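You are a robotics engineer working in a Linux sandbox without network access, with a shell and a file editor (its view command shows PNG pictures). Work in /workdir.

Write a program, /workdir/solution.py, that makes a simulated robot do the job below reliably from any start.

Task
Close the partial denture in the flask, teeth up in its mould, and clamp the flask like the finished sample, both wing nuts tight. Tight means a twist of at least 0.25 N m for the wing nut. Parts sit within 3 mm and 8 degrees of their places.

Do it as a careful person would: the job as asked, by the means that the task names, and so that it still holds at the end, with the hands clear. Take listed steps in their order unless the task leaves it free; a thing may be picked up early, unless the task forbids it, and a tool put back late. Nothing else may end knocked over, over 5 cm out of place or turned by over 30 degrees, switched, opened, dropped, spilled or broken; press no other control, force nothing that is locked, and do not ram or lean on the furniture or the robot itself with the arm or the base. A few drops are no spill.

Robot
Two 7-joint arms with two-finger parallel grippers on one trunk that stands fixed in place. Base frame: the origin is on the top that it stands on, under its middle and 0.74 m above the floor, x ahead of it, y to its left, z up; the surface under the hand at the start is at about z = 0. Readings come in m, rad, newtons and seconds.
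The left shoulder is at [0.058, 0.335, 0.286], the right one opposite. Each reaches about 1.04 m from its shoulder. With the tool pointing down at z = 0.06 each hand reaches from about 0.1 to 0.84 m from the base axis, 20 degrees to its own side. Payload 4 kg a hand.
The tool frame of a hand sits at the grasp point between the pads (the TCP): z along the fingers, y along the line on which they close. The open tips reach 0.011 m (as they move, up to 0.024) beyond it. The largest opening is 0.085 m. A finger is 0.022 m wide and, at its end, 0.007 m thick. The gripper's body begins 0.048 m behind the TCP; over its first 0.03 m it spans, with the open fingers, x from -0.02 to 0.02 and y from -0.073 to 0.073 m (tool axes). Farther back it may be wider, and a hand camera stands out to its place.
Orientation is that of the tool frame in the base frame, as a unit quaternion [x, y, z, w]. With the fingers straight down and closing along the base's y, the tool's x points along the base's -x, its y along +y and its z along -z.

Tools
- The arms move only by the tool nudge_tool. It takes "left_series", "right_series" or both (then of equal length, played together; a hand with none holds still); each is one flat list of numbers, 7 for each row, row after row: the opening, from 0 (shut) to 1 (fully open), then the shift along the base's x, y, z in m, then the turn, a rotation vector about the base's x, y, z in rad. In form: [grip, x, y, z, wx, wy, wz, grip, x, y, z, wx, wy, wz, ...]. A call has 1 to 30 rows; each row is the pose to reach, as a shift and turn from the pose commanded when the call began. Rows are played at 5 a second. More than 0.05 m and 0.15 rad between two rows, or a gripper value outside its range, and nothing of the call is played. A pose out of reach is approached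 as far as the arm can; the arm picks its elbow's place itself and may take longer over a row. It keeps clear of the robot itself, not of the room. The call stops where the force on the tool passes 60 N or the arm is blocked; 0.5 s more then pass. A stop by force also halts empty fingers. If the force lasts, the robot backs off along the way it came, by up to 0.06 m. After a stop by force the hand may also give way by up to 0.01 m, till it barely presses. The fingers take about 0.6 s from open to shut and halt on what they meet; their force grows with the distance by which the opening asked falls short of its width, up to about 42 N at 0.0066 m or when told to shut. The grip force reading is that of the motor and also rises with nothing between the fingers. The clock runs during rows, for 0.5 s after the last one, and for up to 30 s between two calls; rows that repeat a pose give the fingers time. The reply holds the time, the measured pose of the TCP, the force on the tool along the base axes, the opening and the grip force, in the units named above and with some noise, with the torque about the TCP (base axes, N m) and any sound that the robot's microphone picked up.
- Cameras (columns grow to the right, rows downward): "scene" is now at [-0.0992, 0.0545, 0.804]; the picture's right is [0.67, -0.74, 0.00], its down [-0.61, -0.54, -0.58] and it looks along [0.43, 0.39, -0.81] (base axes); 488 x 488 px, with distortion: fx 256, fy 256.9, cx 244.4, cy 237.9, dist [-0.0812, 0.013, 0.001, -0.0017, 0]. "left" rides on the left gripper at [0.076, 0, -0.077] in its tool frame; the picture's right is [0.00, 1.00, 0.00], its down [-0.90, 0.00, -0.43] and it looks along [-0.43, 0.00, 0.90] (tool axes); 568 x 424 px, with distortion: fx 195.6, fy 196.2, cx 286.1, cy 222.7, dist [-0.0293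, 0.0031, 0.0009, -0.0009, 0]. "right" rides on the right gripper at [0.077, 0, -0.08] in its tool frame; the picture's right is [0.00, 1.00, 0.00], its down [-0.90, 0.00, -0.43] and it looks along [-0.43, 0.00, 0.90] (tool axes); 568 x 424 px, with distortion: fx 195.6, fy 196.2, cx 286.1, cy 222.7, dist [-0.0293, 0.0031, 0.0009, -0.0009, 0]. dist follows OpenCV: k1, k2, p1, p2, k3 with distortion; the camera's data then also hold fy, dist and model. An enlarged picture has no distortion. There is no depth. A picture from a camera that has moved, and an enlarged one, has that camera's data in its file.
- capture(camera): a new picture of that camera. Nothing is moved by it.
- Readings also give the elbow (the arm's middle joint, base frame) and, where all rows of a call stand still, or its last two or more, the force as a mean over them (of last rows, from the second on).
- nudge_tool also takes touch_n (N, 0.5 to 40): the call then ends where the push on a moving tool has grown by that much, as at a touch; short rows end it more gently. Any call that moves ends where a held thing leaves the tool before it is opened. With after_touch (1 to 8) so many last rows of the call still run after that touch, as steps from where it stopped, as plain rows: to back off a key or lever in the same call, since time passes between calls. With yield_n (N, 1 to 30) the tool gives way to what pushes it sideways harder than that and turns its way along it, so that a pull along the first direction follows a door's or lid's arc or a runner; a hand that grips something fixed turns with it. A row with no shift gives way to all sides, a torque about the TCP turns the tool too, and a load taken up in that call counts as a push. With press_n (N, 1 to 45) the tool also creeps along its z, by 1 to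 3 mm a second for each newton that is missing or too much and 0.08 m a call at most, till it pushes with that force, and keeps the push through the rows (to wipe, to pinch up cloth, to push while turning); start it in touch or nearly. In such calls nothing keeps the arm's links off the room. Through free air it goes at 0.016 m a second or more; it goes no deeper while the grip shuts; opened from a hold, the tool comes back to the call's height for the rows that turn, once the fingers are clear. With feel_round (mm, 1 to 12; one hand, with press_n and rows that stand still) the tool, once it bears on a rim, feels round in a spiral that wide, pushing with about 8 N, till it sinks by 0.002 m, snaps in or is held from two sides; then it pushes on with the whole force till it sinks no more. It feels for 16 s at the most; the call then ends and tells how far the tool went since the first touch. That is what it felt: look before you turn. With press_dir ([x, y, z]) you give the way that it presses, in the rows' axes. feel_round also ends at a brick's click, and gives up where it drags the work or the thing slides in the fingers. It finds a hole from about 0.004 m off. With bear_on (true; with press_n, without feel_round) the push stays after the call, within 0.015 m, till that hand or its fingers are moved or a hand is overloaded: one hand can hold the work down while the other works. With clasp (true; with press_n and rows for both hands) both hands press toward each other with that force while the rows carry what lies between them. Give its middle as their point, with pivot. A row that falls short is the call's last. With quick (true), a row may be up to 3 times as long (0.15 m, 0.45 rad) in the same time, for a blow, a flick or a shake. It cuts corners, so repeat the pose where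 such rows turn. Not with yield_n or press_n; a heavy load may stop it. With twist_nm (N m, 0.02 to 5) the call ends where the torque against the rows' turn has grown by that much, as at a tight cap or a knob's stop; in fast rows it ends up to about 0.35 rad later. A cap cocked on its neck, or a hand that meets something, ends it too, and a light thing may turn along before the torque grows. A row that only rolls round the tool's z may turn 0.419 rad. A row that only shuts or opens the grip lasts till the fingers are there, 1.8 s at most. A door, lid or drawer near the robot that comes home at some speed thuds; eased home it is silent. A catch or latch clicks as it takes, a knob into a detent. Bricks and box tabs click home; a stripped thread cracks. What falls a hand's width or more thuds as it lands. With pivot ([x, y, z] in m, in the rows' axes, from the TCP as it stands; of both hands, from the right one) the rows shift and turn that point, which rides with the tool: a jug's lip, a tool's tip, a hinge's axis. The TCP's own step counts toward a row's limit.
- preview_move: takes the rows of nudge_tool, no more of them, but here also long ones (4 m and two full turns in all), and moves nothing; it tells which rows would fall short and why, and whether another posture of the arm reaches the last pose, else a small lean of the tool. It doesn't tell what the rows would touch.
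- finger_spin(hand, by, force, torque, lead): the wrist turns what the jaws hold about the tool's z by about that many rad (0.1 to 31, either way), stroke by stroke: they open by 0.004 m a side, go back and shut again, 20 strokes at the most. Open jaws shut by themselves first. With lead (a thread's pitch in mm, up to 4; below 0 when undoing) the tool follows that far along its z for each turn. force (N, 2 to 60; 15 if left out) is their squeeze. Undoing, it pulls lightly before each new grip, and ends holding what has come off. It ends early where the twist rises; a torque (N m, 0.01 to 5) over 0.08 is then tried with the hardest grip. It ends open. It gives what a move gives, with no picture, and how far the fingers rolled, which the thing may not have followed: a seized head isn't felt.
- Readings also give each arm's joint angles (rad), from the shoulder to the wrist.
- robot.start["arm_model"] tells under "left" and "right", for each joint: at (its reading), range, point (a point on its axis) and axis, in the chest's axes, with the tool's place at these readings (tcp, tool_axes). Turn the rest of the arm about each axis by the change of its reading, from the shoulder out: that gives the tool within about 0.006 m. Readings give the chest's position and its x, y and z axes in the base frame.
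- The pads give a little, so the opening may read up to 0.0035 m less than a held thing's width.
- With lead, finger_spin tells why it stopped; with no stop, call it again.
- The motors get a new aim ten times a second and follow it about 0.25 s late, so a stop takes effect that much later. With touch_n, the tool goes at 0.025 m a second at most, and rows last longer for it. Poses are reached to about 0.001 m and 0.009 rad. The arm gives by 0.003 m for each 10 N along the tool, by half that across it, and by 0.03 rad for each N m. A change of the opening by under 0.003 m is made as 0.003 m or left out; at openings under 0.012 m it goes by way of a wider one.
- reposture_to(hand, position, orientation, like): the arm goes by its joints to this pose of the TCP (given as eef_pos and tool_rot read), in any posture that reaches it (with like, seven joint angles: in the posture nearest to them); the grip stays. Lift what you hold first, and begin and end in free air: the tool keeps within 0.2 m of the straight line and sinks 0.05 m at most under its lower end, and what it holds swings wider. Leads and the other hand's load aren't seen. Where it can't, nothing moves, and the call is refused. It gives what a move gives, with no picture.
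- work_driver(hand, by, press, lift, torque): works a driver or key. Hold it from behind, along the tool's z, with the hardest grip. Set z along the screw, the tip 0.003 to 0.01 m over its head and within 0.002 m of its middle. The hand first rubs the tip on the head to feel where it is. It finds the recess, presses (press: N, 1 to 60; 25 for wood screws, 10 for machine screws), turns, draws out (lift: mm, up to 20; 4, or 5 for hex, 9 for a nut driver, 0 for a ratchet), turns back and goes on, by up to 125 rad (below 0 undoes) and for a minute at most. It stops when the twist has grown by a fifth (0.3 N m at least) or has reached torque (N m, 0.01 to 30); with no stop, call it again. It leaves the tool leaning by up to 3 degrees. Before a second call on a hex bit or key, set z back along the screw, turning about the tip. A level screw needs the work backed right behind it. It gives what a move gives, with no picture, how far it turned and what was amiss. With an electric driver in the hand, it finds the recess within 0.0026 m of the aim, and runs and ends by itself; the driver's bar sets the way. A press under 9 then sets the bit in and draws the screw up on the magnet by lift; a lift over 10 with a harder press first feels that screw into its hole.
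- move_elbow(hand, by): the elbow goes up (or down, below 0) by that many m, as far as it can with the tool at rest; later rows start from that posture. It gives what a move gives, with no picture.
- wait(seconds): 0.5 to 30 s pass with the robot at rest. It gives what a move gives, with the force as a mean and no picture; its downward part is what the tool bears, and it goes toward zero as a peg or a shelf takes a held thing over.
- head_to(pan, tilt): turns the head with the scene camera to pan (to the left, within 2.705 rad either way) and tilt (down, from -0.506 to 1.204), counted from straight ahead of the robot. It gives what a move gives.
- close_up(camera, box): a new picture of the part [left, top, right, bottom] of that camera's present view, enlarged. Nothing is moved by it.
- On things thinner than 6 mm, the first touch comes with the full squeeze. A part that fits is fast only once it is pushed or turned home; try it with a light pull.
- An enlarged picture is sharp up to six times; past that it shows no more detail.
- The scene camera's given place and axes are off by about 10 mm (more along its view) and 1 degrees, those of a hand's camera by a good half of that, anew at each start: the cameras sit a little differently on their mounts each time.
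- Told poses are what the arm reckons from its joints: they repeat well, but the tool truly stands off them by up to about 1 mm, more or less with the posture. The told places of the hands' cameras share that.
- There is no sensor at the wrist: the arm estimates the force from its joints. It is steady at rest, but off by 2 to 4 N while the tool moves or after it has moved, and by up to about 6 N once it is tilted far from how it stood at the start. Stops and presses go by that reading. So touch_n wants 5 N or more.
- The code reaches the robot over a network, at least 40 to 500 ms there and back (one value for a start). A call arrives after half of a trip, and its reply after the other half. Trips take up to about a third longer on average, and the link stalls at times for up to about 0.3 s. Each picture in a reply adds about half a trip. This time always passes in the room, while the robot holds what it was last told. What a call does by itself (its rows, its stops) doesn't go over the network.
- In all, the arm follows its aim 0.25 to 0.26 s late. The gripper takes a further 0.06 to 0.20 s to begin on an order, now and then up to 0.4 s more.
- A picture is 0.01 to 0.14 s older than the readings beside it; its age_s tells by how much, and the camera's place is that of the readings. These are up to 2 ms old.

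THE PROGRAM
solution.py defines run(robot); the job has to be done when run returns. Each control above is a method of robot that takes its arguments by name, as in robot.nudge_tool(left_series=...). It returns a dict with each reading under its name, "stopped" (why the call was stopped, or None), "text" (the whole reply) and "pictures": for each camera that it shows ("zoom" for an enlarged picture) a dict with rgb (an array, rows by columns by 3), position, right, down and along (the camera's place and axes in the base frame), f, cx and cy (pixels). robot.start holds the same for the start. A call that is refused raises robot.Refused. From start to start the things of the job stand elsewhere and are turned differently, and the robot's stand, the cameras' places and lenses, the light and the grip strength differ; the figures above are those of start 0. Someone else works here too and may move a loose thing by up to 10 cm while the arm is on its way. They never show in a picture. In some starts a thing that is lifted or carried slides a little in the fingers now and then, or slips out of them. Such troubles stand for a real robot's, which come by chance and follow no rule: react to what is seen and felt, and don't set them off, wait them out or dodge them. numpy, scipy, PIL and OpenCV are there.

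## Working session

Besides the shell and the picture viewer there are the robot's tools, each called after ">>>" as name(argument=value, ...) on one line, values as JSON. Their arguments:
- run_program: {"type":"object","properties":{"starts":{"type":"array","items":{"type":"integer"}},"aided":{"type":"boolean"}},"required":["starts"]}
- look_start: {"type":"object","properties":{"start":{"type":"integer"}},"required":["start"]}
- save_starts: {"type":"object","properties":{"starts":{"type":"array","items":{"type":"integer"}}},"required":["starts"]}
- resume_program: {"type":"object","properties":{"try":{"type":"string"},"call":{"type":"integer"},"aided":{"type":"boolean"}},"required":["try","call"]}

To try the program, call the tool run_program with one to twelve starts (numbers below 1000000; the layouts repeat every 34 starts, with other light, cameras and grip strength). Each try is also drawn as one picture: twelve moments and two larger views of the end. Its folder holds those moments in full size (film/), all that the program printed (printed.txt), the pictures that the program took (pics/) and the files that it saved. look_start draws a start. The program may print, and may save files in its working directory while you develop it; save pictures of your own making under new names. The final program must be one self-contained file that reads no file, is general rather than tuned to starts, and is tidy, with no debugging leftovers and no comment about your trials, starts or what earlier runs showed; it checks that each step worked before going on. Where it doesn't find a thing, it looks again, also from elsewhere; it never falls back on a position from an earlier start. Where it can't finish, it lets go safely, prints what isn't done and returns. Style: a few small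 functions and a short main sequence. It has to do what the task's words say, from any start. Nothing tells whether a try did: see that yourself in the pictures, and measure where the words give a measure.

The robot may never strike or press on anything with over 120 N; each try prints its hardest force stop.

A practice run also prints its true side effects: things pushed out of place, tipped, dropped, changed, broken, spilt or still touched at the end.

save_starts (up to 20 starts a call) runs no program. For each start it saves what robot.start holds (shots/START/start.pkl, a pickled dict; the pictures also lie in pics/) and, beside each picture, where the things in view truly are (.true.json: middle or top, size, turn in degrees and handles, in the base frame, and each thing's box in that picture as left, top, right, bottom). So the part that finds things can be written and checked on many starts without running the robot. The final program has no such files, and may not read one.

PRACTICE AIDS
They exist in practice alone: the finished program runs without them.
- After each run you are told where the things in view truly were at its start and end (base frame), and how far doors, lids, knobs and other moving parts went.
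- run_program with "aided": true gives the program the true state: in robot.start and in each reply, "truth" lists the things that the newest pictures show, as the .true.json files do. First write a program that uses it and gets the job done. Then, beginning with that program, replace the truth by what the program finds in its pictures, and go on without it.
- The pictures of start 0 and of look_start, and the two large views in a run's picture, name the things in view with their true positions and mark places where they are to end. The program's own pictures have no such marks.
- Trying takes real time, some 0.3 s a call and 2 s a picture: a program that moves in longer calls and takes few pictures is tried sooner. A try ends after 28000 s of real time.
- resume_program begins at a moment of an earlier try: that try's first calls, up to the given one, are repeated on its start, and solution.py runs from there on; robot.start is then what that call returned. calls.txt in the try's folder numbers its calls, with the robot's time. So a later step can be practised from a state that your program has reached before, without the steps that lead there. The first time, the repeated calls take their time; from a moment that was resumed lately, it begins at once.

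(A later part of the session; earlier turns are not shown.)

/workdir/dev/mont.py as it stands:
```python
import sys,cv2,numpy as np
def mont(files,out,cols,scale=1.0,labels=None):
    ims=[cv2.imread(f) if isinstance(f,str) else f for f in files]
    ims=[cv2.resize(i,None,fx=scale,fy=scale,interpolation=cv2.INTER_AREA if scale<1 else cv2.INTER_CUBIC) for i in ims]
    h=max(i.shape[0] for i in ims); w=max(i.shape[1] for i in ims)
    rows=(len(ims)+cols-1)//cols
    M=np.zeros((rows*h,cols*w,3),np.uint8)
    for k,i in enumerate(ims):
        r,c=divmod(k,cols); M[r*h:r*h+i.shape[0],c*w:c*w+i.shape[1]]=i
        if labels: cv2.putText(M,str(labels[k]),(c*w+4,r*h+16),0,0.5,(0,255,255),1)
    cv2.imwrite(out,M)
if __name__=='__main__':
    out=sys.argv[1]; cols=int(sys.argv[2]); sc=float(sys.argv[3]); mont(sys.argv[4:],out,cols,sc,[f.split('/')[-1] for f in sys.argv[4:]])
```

```bash
cd /workdir && cat src/a_geometry.py; cat dev/tail.py
```

```text
"""Closes the partial denture in its flask and clamps the flask with the bar and both wing nuts.

The parts are found with the hand cameras by fitting their known shapes to the edges in the
pictures. Poses are 4 x 4 matrices in the base frame; lengths are in m, shapes are drawn in mm.
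"""
from contextlib import suppress
from dataclasses import dataclass, field
from functools import cache, lru_cache
from itertools import islice, product

import cv2
import numpy as np
from numpy.linalg import inv, norm
from scipy.ndimage import binary_fill_holes, maximum_filter1d
from scipy.spatial.transform import Rotation as Rot


class Trouble(Exception):
    """A step did not work out; it may be tried again."""


class Blocked(Trouble):
    """A hand has met something."""


# ---------------------------------------------------------------- poses

def frame(place=(0, 0, 0), turn=(0, 0, 0)):
    pose = np.eye(4)
    pose[:3, 3], pose[:3, :3] = place, Rot.from_rotvec(turn).as_matrix()
    return pose


def flat(x, y, yaw, z=0.0):
    return frame((x, y, z), (0, 0, yaw))


def down(place, yaw, lean=0.0):
    """The tool pointing down; a positive lean turns it about its closing line, camera uppermost."""
    return frame(place, (0, 0, yaw)) @ frame(turn=(0, np.pi + lean, 0))


def shifted(pose, step):
    return frame(step) @ pose


def raised(pose, height):
    return shifted(pose, (0, 0, height))


def apply(pose, points):
    return np.asarray(points) @ pose[:3, :3].T + pose[:3, 3]


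def change(a, b):
    """The shift and the rotation vector, in base axes, that take pose a to pose b."""
    return np.r_[b[:3, 3] - a[:3, 3], Rot.from_matrix(b[:3, :3] @ a[:3, :3].T).as_rotvec()]


def changed(pose, by):
    return frame(pose[:3, 3] + by[:3], by[3:]) @ frame(-pose[:3, 3]) @ pose


def heading(pose):
    return np.arctan2(-pose[0, 1], pose[1, 1])


def leaning(tool):
    return np.arctan2(tool[2, 0], -tool[2, 2])


def levelled(pose, height=0.0):
    return flat(*pose[:2, 3], heading(pose), height)


def upright(pose):
    return pose[2, 2] > 0.8


def wrap(angle):
    return (angle + np.pi) % (2 * np.pi) - np.pi


def unit(v):
    return v / np.maximum(norm(v, axis=-1, keepdims=True), 1e-12)


HALF_TURN = flat(0, 0, np.pi)


# ---------------------------------------------------------------- shapes

def rounded(corners, radius, steps=3):
    corners, t = np.array(corners, float), np.linspace(0, 1, steps + 1)[:, None]
    return np.vstack([b + radius * ((1 - t) ** 2 * unit(a - b) + t ** 2 * unit(c - b))
                      for a, b, c in zip(np.roll(corners, 1, 0), corners, np.roll(corners, -1, 0))])


def oblong(a, b, radius, narrow=None, steps=3):
    narrow = narrow or b
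    return rounded([(a, -b), (a, b), (-a, narrow), (-a, -narrow)], radius, steps)


def circle(radius, x=0.0):
    t = np.arange(20) * np.pi / 10
    return np.c_[x + radius * np.cos(t), radius * np.sin(t)]


def loft(*levels, foot=False, top=False):
    """The faces that join outlines, each given with its height."""
    rings = [np.c_[outline, np.full(len(outline), z)] for outline, z in levels]
    walls = [np.array([a[i - 1], a[i], b[i], b[i - 1]])
             for a, b in zip(rings, rings[1:]) for i in range(len(a))]
    return walls + [rings[0][::-1]] * foot + [rings[-1]] * top


def lathe(x, *profile, top=False):
    return loft(*[(circle(radius, x), z) for radius, z in profile], top=top)


def triangles(faces):
    return np.array([(f[0], f[i], f[i + 1]) for f in faces for i in range(1, len(f) - 1)]) / 1000


class Shape:
    """A mesh, with points along its edges and the normals of the two faces that meet there."""

    def __init__(self, faces, spacing):
        edges, rows = {}, []
        for face in faces:
            ahead = np.roll(face, -1, 0)
            normal = unit(np.cross(face, ahead).sum(0))
            for a, b in zip(face, ahead):
                edges.setdefault(frozenset((tuple(a.round(4)), tuple(b.round(4)))), [a, b]).append(normal)
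        for a, b, *normals in edges.values():
            count = max(1, round(norm(b - a) / spacing))
            sharp = len(normals) == 1 or normals[0] @ normals[-1] < 0.8
            rows += [np.r_[(a + (b - a) * (i + 0.5) / count) / 1000, unit(b - a), normals[0], normals[-1], sharp]
                     for i in range(count)]
        self.points, self.tangents, self.left, self.right, sharp = np.hsplit(np.array(rows), [3, 6, 9, 12])
        self.sharp, self.triangles = sharp[:, 0] > 0, triangles(faces)


def flask_wall(low, high):
    outer, inset = oblong(39, 28, 14), oblong(38, 27, 13.4)
    return (inset, low), (outer, low + 1), (outer, high - 1), (inset, high)


def clamp_faces():
    faces = loft((oblong(74, 40, 8.2), 0.3), (oblong(74, 40, 8.2), 11.7), top=True)
    faces += loft((oblong(44, 33, 2), 12), (oblong(44, 33, 2), 15.7), (oblong(41.7, 30.7, 0.3), 16),
                  (oblong(40, 29, 0.3), 14.6), (oblong(40, 29, 0.3), 12))
    for x in (-58, 58):
        faces += lathe(x, (3.6, 12), (3.6, 65)) + lathe(x, (4, 65), (4, 92.6), (3, 93.6), top=True)
    return faces


def mould_faces(*surround):
    hollow = oblong(18.6, 8.35, 2.5, 5.25)
    return loft(*surround, (oblong(19.4, 9.15, 3, 6.05), 22), (hollow, 20.9), (hollow, 17.8), top=True)


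def lower_faces():
    faces = loft(*flask_wall(0, 22), (oblong(26, 21, 7), 22), foot=True) + mould_faces((oblong(25.99, 21, 7), 22))
    for x in (-32.5, 32.5):
        faces += lathe(x, (2.45, 22), (2.45, 30.6), (1.25, 32), top=True)
    return faces


def denture_faces():
    gum = oblong(18.05, 7.65, 2.65, 4.65)
    faces = loft((gum, 0.3), (gum, 6), (oblong(16.8, 6.4, 2.15, 3.4), 7.2), foot=True, top=True)
    for x, a, b in ((-14, 3.3, 3.95), (-7, 3.3, 3.95), (1.8, 5.25, 4.9), (12.2, 5.25, 4.9)):
        tooth = oblong(a, b, 0.95 * min(a, b), steps=4)
        faces += loft(*[(k * tooth + (x, 0), z) for k, z in
                        ((0.94, 7.2), (1, 9.8), (0.97, 12.2), (0.84, 14.1), (0.6, 14.9), (0.2, 15.1))], top=True)
    return faces


def ring_faces():
    window, mouth = oblong(26, 21, 7), oblong(26.8, 21.8, 7.5)
    faces = loft((mouth, 0), *flask_wall(0, 24), (mouth, 24), (window, 23.2), (window, 0.8), (mouth, 0))
    return faces + [f for x in (-32.5, 32.5) for f in lathe(x, (3.8, 24), (2.7, 22.9))]


def lid_faces():
    plug = oblong(25, 20, 7)
    return loft((plug, 0), (plug, 6), foot=True) + loft(*flask_wall(6, 15), foot=True, top=True)


def bar_faces():
    faces = loft((oblong(71, 11, 6.4), 0.3), (oblong(71, 11, 6.4), 9.8), foot=True, top=True)
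    return faces + [f for x in (-58, 58) for f in lathe(x, (5.1, 10), (4.4, 9.3))]


def nut_faces():
    faces = lathe(0, (7.9, 0), (8.5, 0.6), (8.5, 11.4), (7.9, 12), (5.2, 12), (4.3, 11.1), (4.3, 0.9), (5.2, 0), (7.9, 0))
    rim = np.array([(8.3, 1.8), (15, 5), (20, 15), (18, 21), (12, 20), (7.6, 12)])
    side = np.array([(8.3, 2.7), (14.4, 5.6), (19.1, 15), (17.4, 20.1), (12.5, 19.3), (8.3, 11.6)])
    wing = loft((side, -1.7), (rim, -0.9), (rim, 0.9), (side, 1.7), foot=True, top=True)
    return faces + [f[:, [0, 2, 1]] * (s, -s, 1) for s in (1, -1) for f in wing]


def stack_faces(count):
    """The clamp with so many parts in their places."""
    layers = [(clamp_faces, 0, 0), (lower_faces, 0, 12), (denture_faces, 0, 30), (ring_faces, 0, 34),
              (lid_faces, 0, 52), (bar_faces, 0, 67), (nut_faces, -58, 77), (nut_faces, 58, 77)]
    return [face + (x, 0, z) for faces, x, z in layers[:count + 1] if faces is not denture_faces for face in faces()]


def fingertip(width):
    """How far the fingertips reach beyond the TCP at this opening."""
    return np.sqrt(0.0575 ** 2 - (width / 2 - 0.0055) ** 2) - 0.033


def finger_triangles(width):
    """Both fingers, a little enlarged, in the tool frame."""
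    y, z = 500 * width, 1000 * fingertip(width)
    sections = ((20, 0, 36, z - 70), (20, 0, 24, z - 42), (12, -0.5, 16, z - 36), (12, -0.5, 8.5, z + 1))
    finger = loft(*[(np.array([(a, y + b), (a, y + c), (-a, y + c), (-a, y + b)]), h) for a, b, c, h in sections],
                  foot=True, top=True)
    return triangles(finger + [f * (-1, -1, 1) for f in finger])


def pad_edges(width):
    """Points and tangents, in the tool frame, of the edges of both finger pads that the camera sees."""
    lines = [((10.9, y, -4.9), (10.9, y, -37.5)) for y in (0.05, 1.55, 6.65)]
    lines += [((10.9, y, -37.5), (-10.9, y, -37.5)) for y in (0, 1.5)]
    lines += [((-10.9, 0.05, -4.9), (-10.9, 0.05, -37.5)), ((6, 0.07, 0), (-6, 0.07, 0)),
              ((10.23, 0.07, -2.45), (10.23, 6.7, -2.45))]
    a, b = np.array(lines).transpose(1, 0, 2) / 1000
    points = (a + np.linspace(0.08, 0.92, 14)[:, None, None] * (b - a)).reshape(-1, 3)
    points, tangents = points + (0, width / 2, fingertip(width)), np.tile(unit(b - a), (14, 1))
    return np.vstack([points, points * (1, -1, 1)]), np.vstack([tangents, tangents * (1, -1, 1)])


@cache
def hand_points(width):
    """Points on the fingers, the gripper's body, what is mounted on it and the wrist, in the tool frame."""
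    y, tip = 500 * width, 1000 * fingertip(width)
    finger = [(x, y + out, tip - back) for x, back in ((-6, 0), (6, 0), *product((-11, 11), (5, 15, 25, 35))) for out in (0, 8)]
    links = [(x, k * (y + out), tip - back) for x in (-20, -10, 0, 10, 20) for out, back in ((24, 42), (31, 58), (31, 78))
             for k in (np.linspace(0, 1, 8) if back > 50 else (0.6, 0.8, 1))]
    body = [(*p, -back) for back in range(85, 360, 15) for p in circle(38 if back < 170 else 48)]
    camera = [(*(p + (81, 0)), -88 + 30 * np.sin(up)) for up in np.linspace(-1.4, 1.4, 9) for p in circle(30 * np.cos(up))]
    boxes = [*product((-32, -43, -55), (5, 16), range(-122, -76, 15)), *product((50, 63, 77), range(0, 50, 12), (-128, -158))]
    side = np.array(finger + links + boxes)
    return np.vstack([side, side * (1, -1, 1), body, camera]) / 1000


# ======== development log
import pickle,time,traceback,gzip,os
np.set_printoptions(precision=1,suppress=True,linewidth=200)
LOG=open('log.txt','w'); ST=dict(t=0,truth=[],n=0,calls=0,prev=0,t0=time.time())
def log(*a): print(f"{ST['t']:6.1f}",*a,file=LOG,flush=True)
def ps(T):
    e=Rot.from_matrix(T[:3,:3]).as_euler('ZYX',degrees=True); return f"[{T[0,3]*1e3:.1f} {T[1,3]*1e3:.1f} {T[2,3]*1e3:.1f} | {e[0]:.1f} {e[1]:.1f} {e[2]:.1f}]"
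class Spy:
    def __init__(s,r): s.r=r; s.start=r.start; s.Refused=r.Refused
    def __getattr__(s,n):
        def f(**k):
            try: r=getattr(s.r,n)(**k)
            except s.r.Refused as e: log('REFUSED',n,e); raise
            ST['t']=r.get('t',ST['t']); ST['calls']+=1
            if r.get('truth'): ST['truth']=r['truth']
            if 'left the tool' in r['text']: log('LOST')
            txt=[x for x in r['text'].split('\n') if x and not x.startswith(('t:','left_','right_','chest','head','left joints','right joints'))]
            if n=='preview_move':
                ST['prev']+=1
                if 'every row is in reach' not in r['text']: log('    preview:',r['text'][:260].replace('\n',' '))
            elif n!='close_up' and txt and 'as much as was asked' not in str(txt): log('    reply',n,str(txt)[:300])
            return r
        return f
NAMES={}
def shape_name(sh):
    for k in (LOWER,DENTURE,RING,LID,BAR,NUT,SAMPLE):
        if k.shape is sh: return k.name
    return 'mould' if sh is LOWER.telltale else 'clamp'
def vs_truth(sh,T):
    n=shape_name(sh); P=apply(T,(sh.points.min(0)+sh.points.max(0))/2); c=[t for t in ST['truth'] if n in t['name']]
    if not c: return ''
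    t=min(c,key=lambda t:norm(P-t['centre'])); return f"err {(P-t['centre'])*1e3} yaw {(np.degrees(np.arctan2(T[1,0],T[0,0]))-t['yaw']+90)%360-90:.0f} tilt {t['tilt']}"
_search=search
def search(view,shape,starts,span,leeway,cover=(),axes=np.eye(4),keep=3):
    f=_search(view,shape,starts,span,leeway,cover,axes,keep)
    if keep==3:
        if not hasattr(view,'n'): ST['n']+=1; view.n=ST['n']; view.im=np.clip(view.image,0,255).astype(np.uint8)[:,:,::-1].copy(); view.k=0
        col=((0,255,0),(0,0,255),(255,255,0))[view.k%3]; view.k+=1
        for q in view.pixels(apply(f.pose,shape.points[visible_edges(view,shape,f.pose,cover,500)])): cv2.circle(view.im,tuple(np.round(q*8).astype(int)),4,col,-1,cv2.LINE_AA,3)
        cv2.imwrite(f'o{view.n:03d}.jpg',view.im); log(f'  o{view.n:03d}',shape_name(shape)[-8:],f'{f.score:.2f}',ps(f.pose),vs_truth(shape,f.pose))
    return f
def wrapfn(name,after=None,before=None):
    g=globals(); f=g[name]
    def w(*a,**k):
        if before: before(*a,**k)
        r=f(*a,**k)
        if after: after(r,*a,**k)
        return r
    g[name]=w
def a_move(m,b,p):
    q=m.arm.polar(p.pose@m.grip.pose); e=m.arm.polar(m.goal@m.grip.pose)
    log('MOVE',p.kind.name,m.arm.name,'seat' if m.result is None else 'relay' if np.allclose(m.goal,m.result) else 'setup',f'w{m.grip.width*1e3:.0f} r{q[0]:.2f} tw{np.degrees(q[3]):.0f} lean{np.degrees(q[4]):.0f} -> r{e[0]:.2f} tw{np.degrees(e[3]):.0f}',ps(m.goal),f"(real {time.time()-ST['t0']:.0f}s, previews {ST['prev']})")
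wrapfn('next_move',a_move)
def a_ident(r,views,H,missing,known):
    log('IDENT',len(views),'views')
    for p in missing: log('   ',p.kind.name,*((ps(p.pose),vs_truth(p.kind.shape,p.pose)) if p.seen else ['MISSING']))
    ST['id']=ST.get('id',0)+1; cv2.imwrite(f"carve{ST['id']}.png",cv2.applyColorMap((np.sqrt(H/.2)*255).astype(np.uint8),cv2.COLORMAP_TURBO)[::-1,::-1])
    pickle.dump([dict(im=cv2.imencode('.jpg',v.rgb,[1,97])[1],arm=v.arm.name,camera=v.camera,tool=v.tool,f=v.f,centre=v.centre,width=v.width) for v in views],open(f"views{ST['id']}.pkl",'wb'))
wrapfn('identify',a_ident)
wrapfn('find_mount',lambda r,a,v:log('MOUNT',a.name,round(r,2),a.mount_error*1e3))
wrapfn('choose_worker',lambda r,b:(log('WORKER',b.worker.name),pickle.dump((b.others,b.table),open('map.pkl','wb'))))
wrapfn('right_way_round',lambda r,v,p,c:p.kind.telltale and log('     lead',p.kind.name[-7:],round(p.lead,2),vs_truth(p.kind.shape,p.pose)))
wrapfn('travel',lambda r,b,a,g:log('  at',a.name,ps(a.pose),np.degrees(a.read('joint angles')).round(),'elbow',round(a.read('elbow')[2],2)))
wrapfn('turn_nut',lambda r,a,n,x,**k:log(f'  turn {np.degrees(x):.0f} slack {np.degrees(n.slack):.0f} T {r} F',a.read('wrist_force'),'w',a.width,'tw',round(np.degrees(a.twist))))
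wrapfn('pick',lambda r,b,p,m:log('  picked w',m.arm.grip.width))
def a_any(r,views,shape,places,known):
    ST['any']=n=ST.get('any',0)+1; ims=[]
    log(f'ANY{n}',shape_name(shape),len(views),len(places),f'{r.score:.2f}',ps(r.pose),vs_truth(shape,r.pose),f"(real {time.time()-ST['t0']:.0f}s)")
    pickle.dump((shape_name(shape),places,[(k.kind.name,k.pose) for k in known],ST['truth'],[dict(im=cv2.imencode('.jpg',v.rgb,[1,97])[1],arm=v.arm.name,camera=v.camera,tool=v.tool,f=v.f,centre=v.centre,width=v.width) for v in views]),open(f'any{n}.pkl','wb'))
    for v in views:
        im=v.rgb[:,:,::-1].copy(); ims.append(im)
        for q in v.pixels(apply(r.pose,shape.points[visible_edges(v,shape,r.pose,[k.mesh for k in known],400)])): cv2.circle(im,tuple(np.round(q*8).astype(int)),4,(0,255,0),-1,cv2.LINE_AA,3)
    cv2.imwrite(f'any{n}.jpg',np.hstack([cv2.resize(i,(568,424)) for i in ims]))
wrapfn('find_anyhow',a_any)
_sink=Arm.sink
def sink(s,d,*a,**k):
    z=s.pose[2,3]; r=_sink(s,d,*a,**k); log(f'  sank {(z-s.pose[2,3])*1e3:.1f} of {d*1e3:.1f}',r,s.read('wrist_force')); return r
Arm.sink=sink
_print=print
def print(*a,**k):
    _print(*a,**k)
    if 'file' not in k: log('PRINT',*a)
def registry(spy):
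    reg={'robot':spy}
    for k in (LOWER,DENTURE,RING,LID,BAR,NUT,SAMPLE,stack(0)):
        reg[k.name]=k
    return reg
CLS={c.__name__:c for c in (Bench,Arm,Part,Grip)}
def freeze(o,ids,memo):
    if id(o) in ids: return ('@reg',ids[id(o)])
    if type(o) in CLS.values():
        if id(o) not in memo:
            memo[id(o)]=None; memo[id(o)]=(type(o).__name__,{k:freeze(v,ids,memo) for k,v in vars(o).items() if k!='readings'})
        return ('@obj',id(o))
    if isinstance(o,list): return [freeze(v,ids,memo) for v in o]
    return o
def save_state(b,*a):
    spy=b.arms[0].robot; memo={}; root=freeze(b,{id(v):k for k,v in registry(spy).items()},memo)
    if not os.path.exists('start.pkl'): pickle.dump(dict(spy.start),open('start.pkl','wb'))
    rd=[{k:v for k,v in x.readings.items() if k not in('pictures','truth')} for x in b.arms]
    with gzip.open(f"state{ST['calls']}.pkl",'wb',1) as f: pickle.dump((root,memo,rd,ST['n']),f)
    log('STATE',ST['calls'])
def load_state(spy,folder,call):
    root,memo,rd,ST['n']=pickle.load(gzip.open(f'{folder}/state{call}.pkl')); reg=registry(spy); objs={k:object.__new__(CLS[v[0]]) for k,v in memo.items()}
    def thaw(o):
        if isinstance(o,tuple) and o and isinstance(o[0],str) and o[0][0]=='@': return reg[o[1]] if o[0]=='@reg' else objs[o[1]]
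        return [thaw(v) for v in o] if isinstance(o,list) else o
    for k,v in memo.items(): vars(objs[k]).update({n:thaw(x) for n,x in v[1].items()})
    b=thaw(root); spy.start=pickle.load(open(f'{folder}/start.pkl','rb')); ST['calls']=call
    for x,r in zip(b.arms,rd): x.readings=r
    return b
for n in ('bring_on','run_down','tighten'): wrapfn(n,before=save_state)
_run=run
def run(robot):
    spy=Spy(robot)
    if robot.start.get('t',1)>0:
        folder,call=open('/workdir/dev/resume.txt').read().split(); b=load_state(spy,'/workdir/runs/'+folder,int(call))
        globals()['Bench']=lambda r:b
    try: _run(spy)
    except Exception: log(traceback.format_exc()); raise
    finally: log('END real',round(time.time()-ST['t0']),'calls',ST['calls'],'previews',ST['prev'])
```

```bash
cd /workdir && cp -r src src_bak7 && ls runs | tail -14 && grep -n -E "PRINT|LOST|MOVE|ANY|IDENT|WORKER" runs/034_start17/log.txt | cut -c1-200; tail -40 runs/034_start17/log.txt | cut -c1-200
```

```text
032_start0
033_start0
034_start13
034_start17
034_start2
034_start23
034_start27
034_start30
034_start31
034_start33
034_start43
034_start54
034_start59
034_start8
14:  80.6 IDENT 48 views
24:  80.6 WORKER right
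27: 114.9 MOVE lower flask half left relay w56 r0.52 tw-27 lean-0 -> r0.45 tw8 [230.4 -83.1 0.0 | 120.0 0.0 0.0] (real 267s, previews 14)
36: 157.0 MOVE lower flask half right seat w56 r0.30 tw65 lean-0 -> r0.28 tw70 [333.2 -378.1 12.0 | 60.4 0.0 0.0] (real 314s, previews 19)
54: 207.4 MOVE denture left relay w10 r0.55 tw-86 lean-0 -> r0.55 tw-17 [304.7 -156.5 0.0 | -80.0 0.0 0.0] (real 383s, previews 24)
64: 249.9 MOVE denture right seat w10 r0.30 tw66 lean-0 -> r0.28 tw-111 [331.9 -379.3 30.3 | 60.3 0.0 0.0] (real 429s, previews 29)
81: 297.2 MOVE flask ring right seat w56 r0.40 tw-68 lean-0 -> r0.28 tw70 [332.9 -377.6 34.0 | -119.8 0.0 0.0] (real 503s, previews 33)
96: 334.7 MOVE flask lid right seat w56 r0.38 tw83 lean-0 -> r0.28 tw70 [332.4 -378.7 52.0 | -119.7 0.0 0.0] (real 558s, previews 37)
110: 371.9 PRINT Trouble: the flask ring is not where it was
114: 394.7 IDENT 18 views
122: 457.8 IDENT 48 views
138: 560.0 IDENT 120 views
140: 560.0 PRINT Trouble: not found: clamp
144: 585.6 IDENT 18 views
152: 646.7 IDENT 48 views
168: 747.5 IDENT 120 views
170: 747.5 PRINT Trouble: not found: clamp
174: 774.4 IDENT 18 views
182: 837.6 IDENT 48 views
198: 942.0 IDENT 120 views
200: 942.0 PRINT Trouble: not found: clamp
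204: 970.0 IDENT 18 views
212:1031.7 IDENT 48 views
228:1135.2 IDENT 120 views
230:1135.2 PRINT Trouble: not found: clamp
234:1161.1 IDENT 18 views
242:1223.3 IDENT 48 views
258:1325.6 IDENT 120 views
260:1325.6 PRINT Trouble: not found: clamp
264:1351.9 IDENT 18 views
272:1413.5 IDENT 48 views
288:1514.3 IDENT 120 views
290:1514.3 PRINT Trouble: not found: clamp
294:1540.5 IDENT 18 views
302:1602.2 IDENT 48 views
318:1707.4 IDENT 120 views
320:1707.4 PRINT Trouble: not found: clamp
321:1707.4 PRINT Stopped, as not found: clamp. Not done: the flask lid is not in its place; the pressure bar is not in its place; the wing nut is not in its place; the wing nut is not in its place
1495.3   at right [257.4 -734.5 330.8 | -64.0 0.1 179.9] [-50.  20.  20.  79.  -7.  83.   6.] elbow 0.68
1501.7   at right [476.7 -498.1 329.6 | -21.8 -0.1 -180.0] [-20.  19.   3.  79.  -1.  82.   1.] elbow 0.68
1508.0   at right [483.2 -176.2 330.0 | 19.8 0.0 179.9] [  9.  20. -16.  78.   5.  82.  -5.] elbow 0.68
1514.3   at right [271.0 67.0 330.2 | 62.3 0.2 180.0] [ 42.  22. -31.  78.  11.  83. -10.] elbow 0.68
1514.3 IDENT 120 views
1514.3     clamp MISSING
1514.3 PRINT Trouble: not found: clamp
1528.6   at right [363.6 -155.2 329.8 | -60.0 -0.1 -179.7] [ 26.   6.  -4.  96.   1.  78. -90.] elbow 0.7
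1534.6   at right [401.8 -402.7 330.1 | -102.1 -0.2 179.7] [  2.   6.  16.  96.  -1.  78. -88.] elbow 0.7
1540.5   at right [266.2 -613.0 330.3 | -144.0 0.3 -179.8] [-22.   6.  36.  97.  -4.  78. -85.] elbow 0.7
1540.5 IDENT 18 views
1540.5     clamp MISSING
1556.8   at left [374.4 -58.6 330.4 | -141.1 -0.3 -179.9] [ 34.  29. -31.  67.  14.  87.  79.] elbow 0.65
1570.9   at left [266.1 612.9 329.4 | 144.0 0.3 179.9] [-19.   6.  39.  97.  -4.  78. -85.] elbow 0.7
1582.5   at right [374.7 58.7 330.0 | 140.8 -0.2 -179.8] [ 32.  30. -35.  67.  16.  88.  78.] elbow 0.65
1589.1   at right [553.8 -251.6 329.6 | 99.4 -0.1 179.8] [ -4.  28. -22.  68.  10.  86.  83.] elbow 0.66
1595.6   at right [479.0 -602.9 330.1 | 56.8 0.2 179.9] [-37.  27.  -8.  68.   4.  86.  87.] elbow 0.66
1602.2   at right [189.5 -812.9 330.1 | 14.9 -0.0 -179.7] [-71.  26.   7.  68.  -3.  86.  92.] elbow 0.66
1602.2 IDENT 48 views
1602.2     clamp MISSING
1615.3   at right [265.5 -613.2 329.5 | -143.9 -0.0 180.0] [-30.   6.  27.  97.  -3.  78. -86.] elbow 0.7
1622.8   at left [-320.6 568.7 330.1 | 148.1 -0.2 -179.9] [-112.   25.   56.   80.  -20.   85.   19.] elbow 0.67
1629.9   at left [-65.4 763.1 329.9 | 106.0 -0.1 179.9] [-79.  22.  41.  80. -14.  84.  14.] elbow 0.68
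1636.2   at left [257.2 734.0 329.9 | 64.1 0.0 180.0] [-45.  20.  28.  80.  -9.  83.   9.] elbow 0.68
1642.5   at left [476.6 498.5 329.7 | 22.1 0.1 -180.0] [-15.  19.  10.  79.  -3.  82.   3.] elbow 0.68
1648.8   at left [483.1 176.0 330.4 | -20.4 0.0 180.0] [15. 20. -7. 78.  2. 82. -1.] elbow 0.68
1655.2   at left [271.6 -66.5 330.4 | -61.8 0.1 -179.9] [ 46.  21. -23.  78.   8.  83.  -8.] elbow 0.68
1667.6   at left [265.8 612.8 330.0 | 144.1 0.0 180.0] [-19.   6.  39.  97.  -4.  78. -85.] elbow 0.7
1675.8   at right [-321.8 -568.6 330.5 | -148.3 0.1 179.8] [-115.   23.   51.   80.  -18.   85.   17.] elbow 0.67
1682.1   at right [-63.6 -761.8 330.3 | -105.9 -0.1 -179.8] [-82.  21.  36.  80. -12.  83.  12.] elbow 0.68
1688.4   at right [257.2 -734.4 329.6 | -64.0 0.1 179.8] [-50.  20.  20.  79.  -6.  83.   6.] elbow 0.68
1694.7   at right [476.7 -498.9 330.2 | -22.0 0.0 -180.0] [-20.  19.   3.  79.  -1.  82.   1.] elbow 0.68
1701.1   at right [483.5 -175.8 329.5 | 19.9 0.0 179.9] [ 10.  20. -15.  78.   5.  82.  -5.] elbow 0.68
1707.4   at right [271.4 67.1 330.2 | 62.0 0.2 180.0] [ 42.  22. -31.  78.  11.  83. -10.] elbow 0.68
1707.4 IDENT 120 views
1707.4     clamp MISSING
1707.4 PRINT Trouble: not found: clamp
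1707.4 PRINT Stopped, as not found: clamp. Not done: the flask lid is not in its place; the pressure bar is not in its place; the wing nut is not in its place; the wing nut is not in its place
1725.3   at right [266.0 -613.5 330.3 | -143.7 -0.5 -179.7] [-24.   6.  33.  97.  -3.  78. -86.] elbow 0.7
1725.3 END real 2164 calls 1482 previews 201
```

```bash
cd /workdir && sed -n 94,113p runs/034_start17/log.txt | cut -c1-200; for s in 23 13 2; do echo == $s; grep -n -B8 -A3 -E "PRINT Trouble" runs/034_start$s/log.txt | cut -c1-170 | head -70; done
```

```text
 334.7   o014 ask ring 0.72 [332.4 -378.7 34.2 | -119.7 0.2 -0.1] err [-0.6 -0.8  0.2] yaw 0 tilt 0
 334.7 STATE 210
 334.7 MOVE flask lid right seat w56 r0.38 tw83 lean-0 -> r0.28 tw70 [332.4 -378.7 52.0 | -119.7 0.0 0.0] (real 558s, previews 37)
 342.8     reply move_elbow ['right hand out of reach, approached as far as the arm can: row 1']
 342.8   at right [308.3 -36.6 82.1 | 133.2 -0.2 -179.8] [ 38.  31. -16. 116.  13.  35.  71.] elbow 0.65
 342.8   o015 lask lid 0.79 [308.5 -36.0 0.0 | -47.0 0.1 -0.0] err [-0.5 -0.  -0.5] yaw 180 tilt 0
 352.0   picked w 0.0559
 356.8   at right [332.2 -378.7 138.8 | 60.3 0.4 -179.9] [ -4.  12.   8. 131.  -2.  38.  73.] elbow 0.7
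 356.8   o016 lask lid 0.81 [330.6 -379.2 111.6 | -119.7 -0.1 -0.1] err [-1.4 -0.2  0.1] yaw 180 tilt 0
 356.8   o016 lask lid 0.64 [331.4 -378.5 112.9 | -120.0 1.1 -0.3] err [-0.6  0.4  1.4] yaw 180 tilt 0
 356.8   o016 ask ring 0.58 [332.0 -378.6 34.2 | -119.7 0.1 -0.0] err [-1.  -0.6  0.2] yaw 0 tilt 0
 364.1   o017 lask lid 0.79 [331.7 -378.9 62.7 | -119.6 0.0 -0.2] err [-1.2 -0.9  0.2] yaw 180 tilt 0
 364.1   o017 lask lid 0.80 [331.7 -378.9 62.7 | -119.6 0.0 -0.2] err [-1.2 -0.9  0.2] yaw 180 tilt 0
 364.1   o017 ask ring 0.74 [331.9 -378.9 34.1 | -119.7 -0.1 -0.0] err [-1.  -0.8  0.1] yaw 0 tilt 0
 369.2   sank 10.5 of 13.6 True [-0.1, -0.2, -3.5]
 371.9   o018 ask ring 0.25 [335.2 -376.2 34.0 | -120.1 0.0 -0.0] err [ 2.2  1.8 -0. ] yaw -0 tilt 0
 371.9 PRINT Trouble: the flask ring is not where it was
 381.6   at right [363.3 -154.6 328.9 | -60.1 -0.6 -179.8] [ 30.   6.  -0.  96.   1.  78. -90.] elbow 0.7
 388.8   at right [402.4 -402.8 330.9 | -101.8 0.5 179.8] [  5.   6.  20.  96.  -2.  78. -87.] elbow 0.7
 394.7   at right [265.5 -612.8 329.8 | -144.0 0.0 -179.7] [-19.   6.  40.  97.  -4.  78. -85.] elbow 0.7
== 23
246- 674.8   picked w 0.04
247- 678.3   at left [248.8 -20.1 38.4 | -130.2 0.0 179.9] [ 44.  39. -25. 115.  30.  32.  41.] elbow 0.61
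248- 680.1   sank 11.2 of 13.5 True [-1.1, -0.5, 2.9]
249- 682.6 STATE 483
250- 694.5   at left [265.3 612.6 329.4 | 144.0 -0.0 -179.6] [-20.   6.  39.  97.  -4.  78. -85.] elbow 0.7
251- 694.5 MOVE wing nut right setup w40 r0.47 tw-7 lean-20 -> r0.59 tw128 [258.0 104.6 2.7 | -100.0 0.0 20.0] (real 1066s, previews 93)
252- 703.4   at right [253.3 -16.6 79.6 | 50.0 19.9 -180.0] [ 48.  41. -13. 100.   6.  61. -13.] elbow 0.61
253- 703.4   o045 wing nut 0.38 [238.9 -33.4 8.5 | 144.5 -0.0 90.0] err [-1.   1.2 -0.5] yaw 4 tilt 90
254: 703.4 PRINT Trouble: the wing nut is not where it was
255- 714.6   at right [265.5 -612.4 329.6 | -143.8 0.4 180.0] [-16.   6.  44.  97.  -5.  78. -84.] elbow 0.7
256- 721.4   at left [254.6 4.6 209.7 | 68.2 -0.0 179.8] [  52.   16.   -9.  107.    3.   57. -131.] elbow 0.69
257- 727.7   at left [275.3 -47.2 210.7 | -19.9 0.0 -179.8] [ 41.  25. -27.  96.  13.  62. -52.] elbow 0.67
--
269- 780.2     preview: right hand would fall short: row 13 (row 13: joint 6 at its end (1 is at the shoulder); short by 0.024 m and 0.175 rad; another posture of the arm
270- 780.2     preview: right hand would fall short: row 13 (row 13: joint 6 at its end (1 is at the shoulder); short by 0.004 m and 0.087 rad; another posture of the arm
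271- 780.2     preview: right hand would fall short: row 12, 13 (row 12: joint 6 at its end (1 is at the shoulder); short by 0.013 m and 0.105 rad; another posture of the
272- 780.2     preview: right hand would fall short: row 13 (row 13: joint 6 at its end (1 is at the shoulder); short by 0.004 m and 0.087 rad; another posture of the arm
273- 780.2     preview: right hand would fall short: row 12, 13 (row 12: joint 6 at its end (1 is at the shoulder); short by 0.055 m and 0.332 rad; another posture of the
274- 789.7     reply move_elbow ['right hand out of reach, approached as far as the arm can: row 1']
275- 792.7   at right [262.7 -17.4 78.7 | 57.9 40.3 -170.2] [ 45.  56. -14.  78.   3.  87.  -3.] elbow 0.52
276- 792.7   o046 wing nut 0.50 [239.5 -31.7 9.4 | 141.9 -7.1 90.8] err [-0.   2.6  0.3] yaw 1 tilt 90
277: 799.6 PRINT Trouble: the fingers did not close on the wing nut
278- 802.3 STATE 542
279- 802.3 MOVE wing nut right setup w40 r0.48 tw-1 lean-21 -> r0.59 tw128 [258.0 104.6 2.7 | -100.0 0.0 20.0] (real 1195s, previews 115)
280- 805.9   at right [261.0 -19.6 80.7 | 54.7 20.7 -172.4] [ 41.  42. -16.  98.   3.  62.  -4.] elbow 0.6
281- 805.9   o047 wing nut 0.37 [227.7 -39.8 9.4 | 161.9 -7.1 90.8] err [-0.   2.1  0.2] yaw -3 tilt 90
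282: 805.9 PRINT Trouble: the wing nut is not where it was
283- 817.2   at right [266.3 -613.4 329.5 | -144.1 0.0 180.0] [-17.   6.  42.  97.  -4.  78. -84.] elbow 0.7
284- 824.7   at left [254.6 5.1 209.6 | 68.2 0.1 179.9] [  52.   16.   -8.  107.    3.   57. -130.] elbow 0.69
285- 828.9   at left [277.1 -44.3 210.1 | -19.6 0.2 -179.7] [ 42.  25. -25.  96.  12.  62. -52.] elbow 0.67
--
394-1141.2   o070 sure bar 0.79 [245.0 -144.9 67.0 | 157.8 -0.0 0.1] err [-0.9  0.1  0.1] yaw 180 tilt 0
395-1141.2   o070 wing nut 0.57 [299.4 -166.4 77.8 | -150.0 -0.0 0.0] err [-0.6 -0.4  1.3] yaw -1 tilt 0
396-1146.3   turn 14 slack -51 T 0.41 F [0.1, -1.0, 2.3] w 0.0173 tw 60
397-1147.5   turn 14 slack -65 T 0.55 F [-1.1, -1.4, 1.8] w 0.0176 tw 46
398-1148.7   turn 14 slack -79 T 0.44 F [-4.0, -1.6, 1.1] w 0.0173 tw 32
399-1150.0 STATE 758
400-1152.5   at left [191.7 -122.6 136.7 | -5.0 0.2 180.0] [ 65.  33. -13.  96.   9.  52. -76.] elbow 0.64
401-1152.5   o071 sure bar 0.08 [241.0 -142.4 67.0 | 155.2 -0.0 0.0] err [-7.  -8.4  0.2] yaw 190 tilt 0
402:1152.5 PRINT Trouble: the pressure bar is not where it was
403-1158.0   at left [167.9 -3.0 329.9 | 17.9 -0.0 -179.8] [ 63.   6. -10.  96.   1.  78. -91.] elbow 0.7
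404-1166.4   at left [265.9 612.9 330.3 | 143.9 0.2 179.9] [-12.   6.  48.  98.  -5.  78. -83.] elbow 0.7
405-1170.7   at right [362.7 -155.1 330.3 | -60.1 -0.0 -179.8] [ 57.   5.  31.  97.  -3.  78. -86.] elbow 0.7
--
424-1183.0     reply move_elbow ['left hand out of reach, approached as far as the arm can: row 1']
425-1183.0     preview: left hand would fall short: row 13, 14, 15 (row 13: the arm would meet the other arm; short by 0.044 m and 0.122 rad; no clear posture reaches the
426-1183.0     preview: left hand would fall short: row 13, 14, 15 (row 13: the arm would meet the other arm; short by 0.027 m and 0.052 rad; no clear posture reaches the
427-1183.0     preview: left hand would fall short: row 10, 11, 12, 13, 14, 15 (row 10: the arm would meet the other arm; short by 0.034 m and 0.105 rad; no clear posture
428-1183.0     preview: left hand would fall short: row 12, 13, 14, 15 (row 12: the arm would meet the other arm; short by 0.013 m and 0.035 rad; no clear posture reaches
429-1183.0     preview: left hand would fall short: row 13, 14, 15 (row 13: the arm would meet the other arm; short by 0.037 m and 0.105 rad; no clear posture reaches the
430-1183.0     preview: left hand would fall short: row 12, 13, 14, 15 (row 12: the arm would meet the other arm; short by 0.016 m and 0.052 rad; no clear posture reaches
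431-1183.0     preview: left hand would fall short: row 14, 15 (row 14: the arm would meet the other arm; short by 0.017 m and 0.0 rad; no clear posture reaches the last 
432:1183.0 PRINT Trouble: the left arm found no way to where it was needed
433-1183.0 STATE 815
434-1183.0     preview: left hand would fall short: row 13, 14, 15 (row 13: the arm would meet the other arm; short by 0.044 m and 0.122 rad; no clear posture reaches the
435-1183.0     preview: left hand would fall short: row 13, 14, 15 (row 13: the arm would meet the other arm; short by 0.027 m and 0.052 rad; no clear posture reaches the
--
448-1185.8     reply move_elbow ['left hand out of reach, approached as far as the arm can: row 1']
449-1185.8     preview: left hand would fall short: row 13, 14, 15 (row 13: the arm would meet the other arm; short by 0.044 m and 0.122 rad; no clear posture reaches the
450-1185.8     preview: left hand would fall short: row 13, 14, 15 (row 13: the arm would meet the other arm; short by 0.027 m and 0.052 rad; no clear posture reaches the
451-1185.8     preview: left hand would fall short: row 10, 11, 12, 13, 14, 15 (row 10: the arm would meet the other arm; short by 0.034 m and 0.105 rad; no clear posture
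452-1185.8     preview: left hand would fall short: row 12, 13, 14, 15 (row 12: the arm would meet the other arm; short by 0.013 m and 0.035 rad; no clear posture reaches
453-1185.8     preview: left hand would fall short: row 13, 14, 15 (row 13: the arm would meet the other arm; short by 0.037 m and 0.105 rad; no clear posture reaches the
454-1185.8     preview: left hand would fall short: row 12, 13, 14, 15 (row 12: the arm would meet the other arm; short by 0.016 m and 0.052 rad; no clear posture reaches
455-1185.8     preview: left hand would fall short: row 14, 15 (row 14: the arm would meet the other arm; short by 0.017 m and 0.0 rad; no clear posture reaches the last 
456:1185.8 PRINT Trouble: the left arm found no way to where it was needed
457-1185.8 STATE 837
458-1185.8     preview: left hand would fall short: row 13, 14, 15 (row 13: the arm would meet the other arm; short by 0.044 m and 0.122 rad; no clear posture reaches the
459-1185.8     preview: left hand would fall short: row 13, 14, 15 (row 13: the arm would meet the other arm; short by 0.027 m and 0.052 rad; no clear posture reaches the
--
== 13
131- 369.4   o022 clamp 0.72 [463.8 -400.1 -0.2 | 133.9 0.0 -0.0] err [-0.2 -2.1 -0.2] yaw -0 tilt 0
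132- 375.8   sank 34.4 of 37.1 True [0.1, -0.4, -0.7]
133- 378.3   o023 clamp 0.72 [463.8 -400.0 -0.0 | 133.8 0.0 -0.0] err [-0.3 -2.  -0.1] yaw -0 tilt 0
134- 378.3   o023 sure bar 0.78 [464.3 -400.4 66.7 | -46.2 0.1 -0.2] err [-0.7 -1.4 -0.1] yaw 180 tilt 0
135- 378.3 STATE 266
136- 378.3 MOVE wing nut right setup w40 r0.25 tw85 lean60 -> r0.35 tw-27 [217.9 -585.1 2.7 | 180.0 0.0 20.0] (real 604s, previews 54)
137- 396.0   at right [373.4 -541.3 75.0 | 6.3 -60.1 180.0] [-123.   87.  -66.  142.  -28.  -19.  129.] elbow 0.32
138- 396.0   o024 wing nut 0.74 [406.0 -538.8 8.7 | -84.3 0.0 90.0] err [-0.4 -1.8 -0.3] yaw -0 tilt 90
139: 403.7 PRINT Trouble: the fingers did not close on the wing nut
140- 406.2 STATE 280
141- 406.2 MOVE wing nut right relay w40 r0.39 tw38 lean-0 -> r0.40 tw-72 [369.4 -591.3 8.5 | 160.0 0.0 90.0] (real 630s, previews 57)
142- 411.8   at right [389.9 -540.7 81.5 | 5.6 -0.3 180.0] [-16.  31.  23. 116. -20.  36.  58.] elbow 0.64
143- 411.8   o025 wing nut 0.13 [419.0 -525.7 8.7 | -97.8 0.0 90.0] err [-7.4 19.7 -0.3] yaw -52 tilt 90
144: 411.8 PRINT Trouble: the wing nut is not where it was
145- 419.4   at right [399.3 -499.4 209.7 | 100.9 0.5 -179.8] [-24.  16.   3. 107.  -1.  57. 128.] elbow 0.69
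146- 425.1   at right [445.2 -530.4 209.8 | 12.7 -0.2 -179.9] [-12.  23.  22.  98. -10.  61.  50.] elbow 0.67
147- 429.7   at right [416.0 -577.3 210.4 | -75.2 0.0 179.8] [ -5.  26.  43.  98. -19.  63. -21.] elbow 0.66
--
343-1005.0   at right [505.7 -441.9 136.6 | -24.8 0.0 -180.0] [-20.  32.  -9.  98.   6.  51. -16.] elbow 0.65
344-1005.0   o068 sure bar 0.74 [465.8 -399.7 67.0 | -45.9 0.0 -0.0] err [-0.2 -1.7  0.1] yaw 180 tilt 0
345-1005.0   o068 wing nut 0.56 [505.6 -441.5 77.5 | -173.6 0.0 0.0] err [-0.4 -1.5  1. ] yaw 0 tilt 0
346-1012.7   turn 14 slack -50 T 0.42 F [-0.8, 3.7, -0.5] w 0.018 tw -14
347-1014.0   turn 14 slack -63 T 0.48 F [-0.2, 2.5, -2.3] w 0.0184 tw -28
348-1015.2   turn 14 slack -77 T 0.37 F [-3.7, -1.1, -0.4] w 0.0184 tw -42
349-1016.7 STATE 653
350-1017.6   o069 sure bar 0.25 [466.7 -400.1 67.0 | -47.7 0.0 0.0] err [-4.3 -5.1  0.1] yaw 187 tilt 0
351:1017.6 PRINT Trouble: the pressure bar is not where it was
352-1025.0   at right [363.4 -155.0 330.0 | -59.8 -0.2 179.9] [ 21.   6. -10.  96.   1.  78. -91.] elbow 0.7
353-1031.3   at right [401.7 -402.8 329.6 | -102.1 0.2 -179.9] [ -3.   5.  11.  97.  -1.  78. -88.] elbow 0.71
354-1036.1   at right [265.9 -613.4 330.5 | -144.1 0.3 179.9] [-26.   6.  32.  97.  -3.  78. -86.] elbow 0.7
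== 2
87- 273.2   sank 8.0 of 12.0 True [-0.8, -1.3, -2.2]
88- 276.1   o016 ask ring 0.63 [451.3 625.3 34.1 | -78.8 -0.1 0.0] err [ 1.3 -0.7  0.1] yaw 0 tilt 0
89- 276.1   o016 lask lid 0.75 [451.4 626.0 52.3 | -78.8 -0.1 0.2] err [ 1.3 -1.  -0.2] yaw 180 tilt 0
90- 276.1 STATE 173
91- 282.0   at left [265.1 613.1 329.2 | 143.7 0.1 -179.9] [ -1.   8.  61.  98.  -7.  79. -80.] elbow 0.7
92- 282.0 MOVE pressure bar right relay w22 r0.58 tw5 lean15 -> r0.60 tw-5 [356.6 285.2 0.0 | 60.0 0.0 0.0] (real 487s, previews 30)
93- 296.0   at right [241.4 309.3 81.5 | 78.9 -14.8 179.9] [74. 50.  1. 73. -3. 42.  7.] elbow 0.55
94- 296.0   o017 sure bar 0.74 [239.1 317.8 -0.8 | 76.4 -0.0 0.0] err [-1.9 -0.2 -0.6] yaw 0 tilt 0
95: 302.1 PRINT Trouble: the fingers did not close on the pressure bar
96- 305.1 STATE 187
97- 305.1 MOVE pressure bar right relay w22 r0.55 tw2 lean15 -> r0.56 tw-5 [356.6 285.2 0.0 | 60.0 0.0 0.0] (real 511s, previews 33)
98- 309.6   at right [228.5 274.9 81.0 | 76.2 -15.0 -179.9] [75. 46.  1. 83. -3. 36.  4.] elbow 0.58
99- 309.6   o018 sure bar 0.06 [223.5 333.0 -0.8 | 63.1 -0.0 0.0] err [39.5 25.  -0.6] yaw -11 tilt 0
100: 309.6 PRINT Trouble: the pressure bar is not where it was
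101- 325.6   at right [266.6 -613.0 330.0 | -143.6 0.1 -179.9] [  9.  12.  77.  98. -12.  80. -74.] elbow 0.7
102- 329.7   at left [355.2 339.8 210.5 | 128.2 0.1 179.9] [  32.    6.   38.  121.   -4.   54. -120.] elbow 0.7
103- 336.8   at left [409.4 334.0 209.6 | 39.7 -0.1 179.7] [ 21.  13.  27. 113.  -7.  56. -31.] elbow 0.7
```

```bash
cd /workdir && python dev/mont.py /tmp/m.png 2 1 runs/034_start17/o017.jpg runs/034_start17/o018.jpg runs/034_start23/o071.jpg runs/034_start13/o069.jpg; sed -n 385,424p runs/034_start23/log.txt | cut -c1-170
```

```text
1124.6   turn 14 slack -51 T 0.23 F [-0.5, 1.8, 3.8] w 0.0168 tw 69
1125.9 STATE 737
1128.8   at left [299.6 -166.1 136.5 | 34.6 0.1 179.9] [ 63.  41.  -1.  78.   1.  60. -99.] elbow 0.6
1128.8   o069 sure bar 0.64 [245.2 -145.1 66.8 | 157.8 -0.0 0.1] err [-0.8 -0.1 -0. ] yaw 180 tilt 0
1128.8   o069 wing nut 0.55 [299.2 -166.6 77.3 | -117.1 -0.1 -0.5] err [-0.7 -0.6  0.8] yaw -0 tilt 0
1136.7   turn 14 slack -19 T -0.06 F [-0.6, -1.4, 0.9] w 0.0168 tw 92
1137.9   turn 14 slack -33 T 0.23 F [-0.9, 0.0, 2.4] w 0.0168 tw 78
1139.1   turn 14 slack -46 T 0.19 F [-1.5, -2.0, 0.6] w 0.0173 tw 65
1140.4 STATE 749
1141.2   o070 sure bar 0.79 [245.0 -144.9 67.0 | 157.8 -0.0 0.1] err [-0.9  0.1  0.1] yaw 180 tilt 0
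1141.2   o070 wing nut 0.57 [299.4 -166.4 77.8 | -150.0 -0.0 0.0] err [-0.6 -0.4  1.3] yaw -1 tilt 0
1146.3   turn 14 slack -51 T 0.41 F [0.1, -1.0, 2.3] w 0.0173 tw 60
1147.5   turn 14 slack -65 T 0.55 F [-1.1, -1.4, 1.8] w 0.0176 tw 46
1148.7   turn 14 slack -79 T 0.44 F [-4.0, -1.6, 1.1] w 0.0173 tw 32
1150.0 STATE 758
1152.5   at left [191.7 -122.6 136.7 | -5.0 0.2 180.0] [ 65.  33. -13.  96.   9.  52. -76.] elbow 0.64
1152.5   o071 sure bar 0.08 [241.0 -142.4 67.0 | 155.2 -0.0 0.0] err [-7.  -8.4  0.2] yaw 190 tilt 0
1152.5 PRINT Trouble: the pressure bar is not where it was
1158.0   at left [167.9 -3.0 329.9 | 17.9 -0.0 -179.8] [ 63.   6. -10.  96.   1.  78. -91.] elbow 0.7
1166.4   at left [265.9 612.9 330.3 | 143.9 0.2 179.9] [-12.   6.  48.  98.  -5.  78. -83.] elbow 0.7
1170.7   at right [362.7 -155.1 330.3 | -60.1 -0.0 -179.8] [ 57.   5.  31.  97.  -3.  78. -86.] elbow 0.7
1175.8   at right [169.1 3.0 329.6 | -17.8 -0.1 179.7] [ 84.   6.  14.  96.  -1.  78. -88.] elbow 0.7
1175.8 IDENT 18 views
1175.8     clamp [247.8 -132.7 0.0 | 146.5 0.0 0.0] err [-1.2  1.3  2.1] yaw 182 tilt 0
1175.8 STATE 792
1181.0     preview: left hand would fall short: row 13, 14, 15 (row 13: the arm would meet the other arm; short by 0.044 m and 0.122 rad; no clear posture reaches the las
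1181.0     preview: left hand would fall short: row 13, 14, 15 (row 13: the arm would meet the other arm; short by 0.027 m and 0.052 rad; no clear posture reaches the las
1181.0     preview: left hand would fall short: row 10, 11, 12, 13, 14, 15 (row 10: the arm would meet the other arm; short by 0.034 m and 0.105 rad; no clear posture rea
1181.0     preview: left hand would fall short: row 12, 13, 14, 15 (row 12: the arm would meet the other arm; short by 0.013 m and 0.035 rad; no clear posture reaches the
1181.0     preview: left hand would fall short: row 13, 14, 15 (row 13: the arm would meet the other arm; short by 0.037 m and 0.105 rad; no clear posture reaches the las
1181.0     preview: left hand would fall short: row 12, 13, 14, 15 (row 12: the arm would meet the other arm; short by 0.016 m and 0.052 rad; no clear posture reaches the
1181.0     preview: left hand would fall short: row 14, 15 (row 14: the arm would meet the other arm; short by 0.017 m and 0.0 rad; no clear posture reaches the last pose
1181.0     preview: left hand would fall short: row 13, 14, 15 (row 13: the arm would meet the other arm; short by 0.003 m and 0.017 rad; no clear posture reaches the las
1181.0     preview: left hand would fall short: row 14, 15 (row 14: the arm would meet the other arm; short by 0.025 m and 0.052 rad; no clear posture reaches the last po
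1181.0     preview: left hand would fall short: row 11, 12, 13, 14, 15 (row 11: the arm would meet the other arm; short by 0.072 m and 0.209 rad; no clear posture reaches
1181.0     preview: left hand would fall short: row 13, 14, 15 (row 13: the arm would meet the other arm; short by 0.013 m and 0.035 rad; no clear posture reaches the las
1181.0     preview: left hand would fall short: row 14, 15 (row 14: the arm would meet the other arm; short by 0.072 m and 0.192 rad; no clear posture reaches the last po
1181.0     preview: left hand would fall short: row 13, 14, 15 (row 13: the arm would meet the other arm; short by 0.015 m and 0.052 rad; no clear posture reaches the las
1181.0     preview: left hand would fall short: row 15 (row 15: the arm would meet the other arm; short by 0.022 m and 0.0 rad; no clear posture reaches the last pose fro
1183.0     reply move_elbow ['left hand out of reach, approached as far as the arm can: row 1']
```

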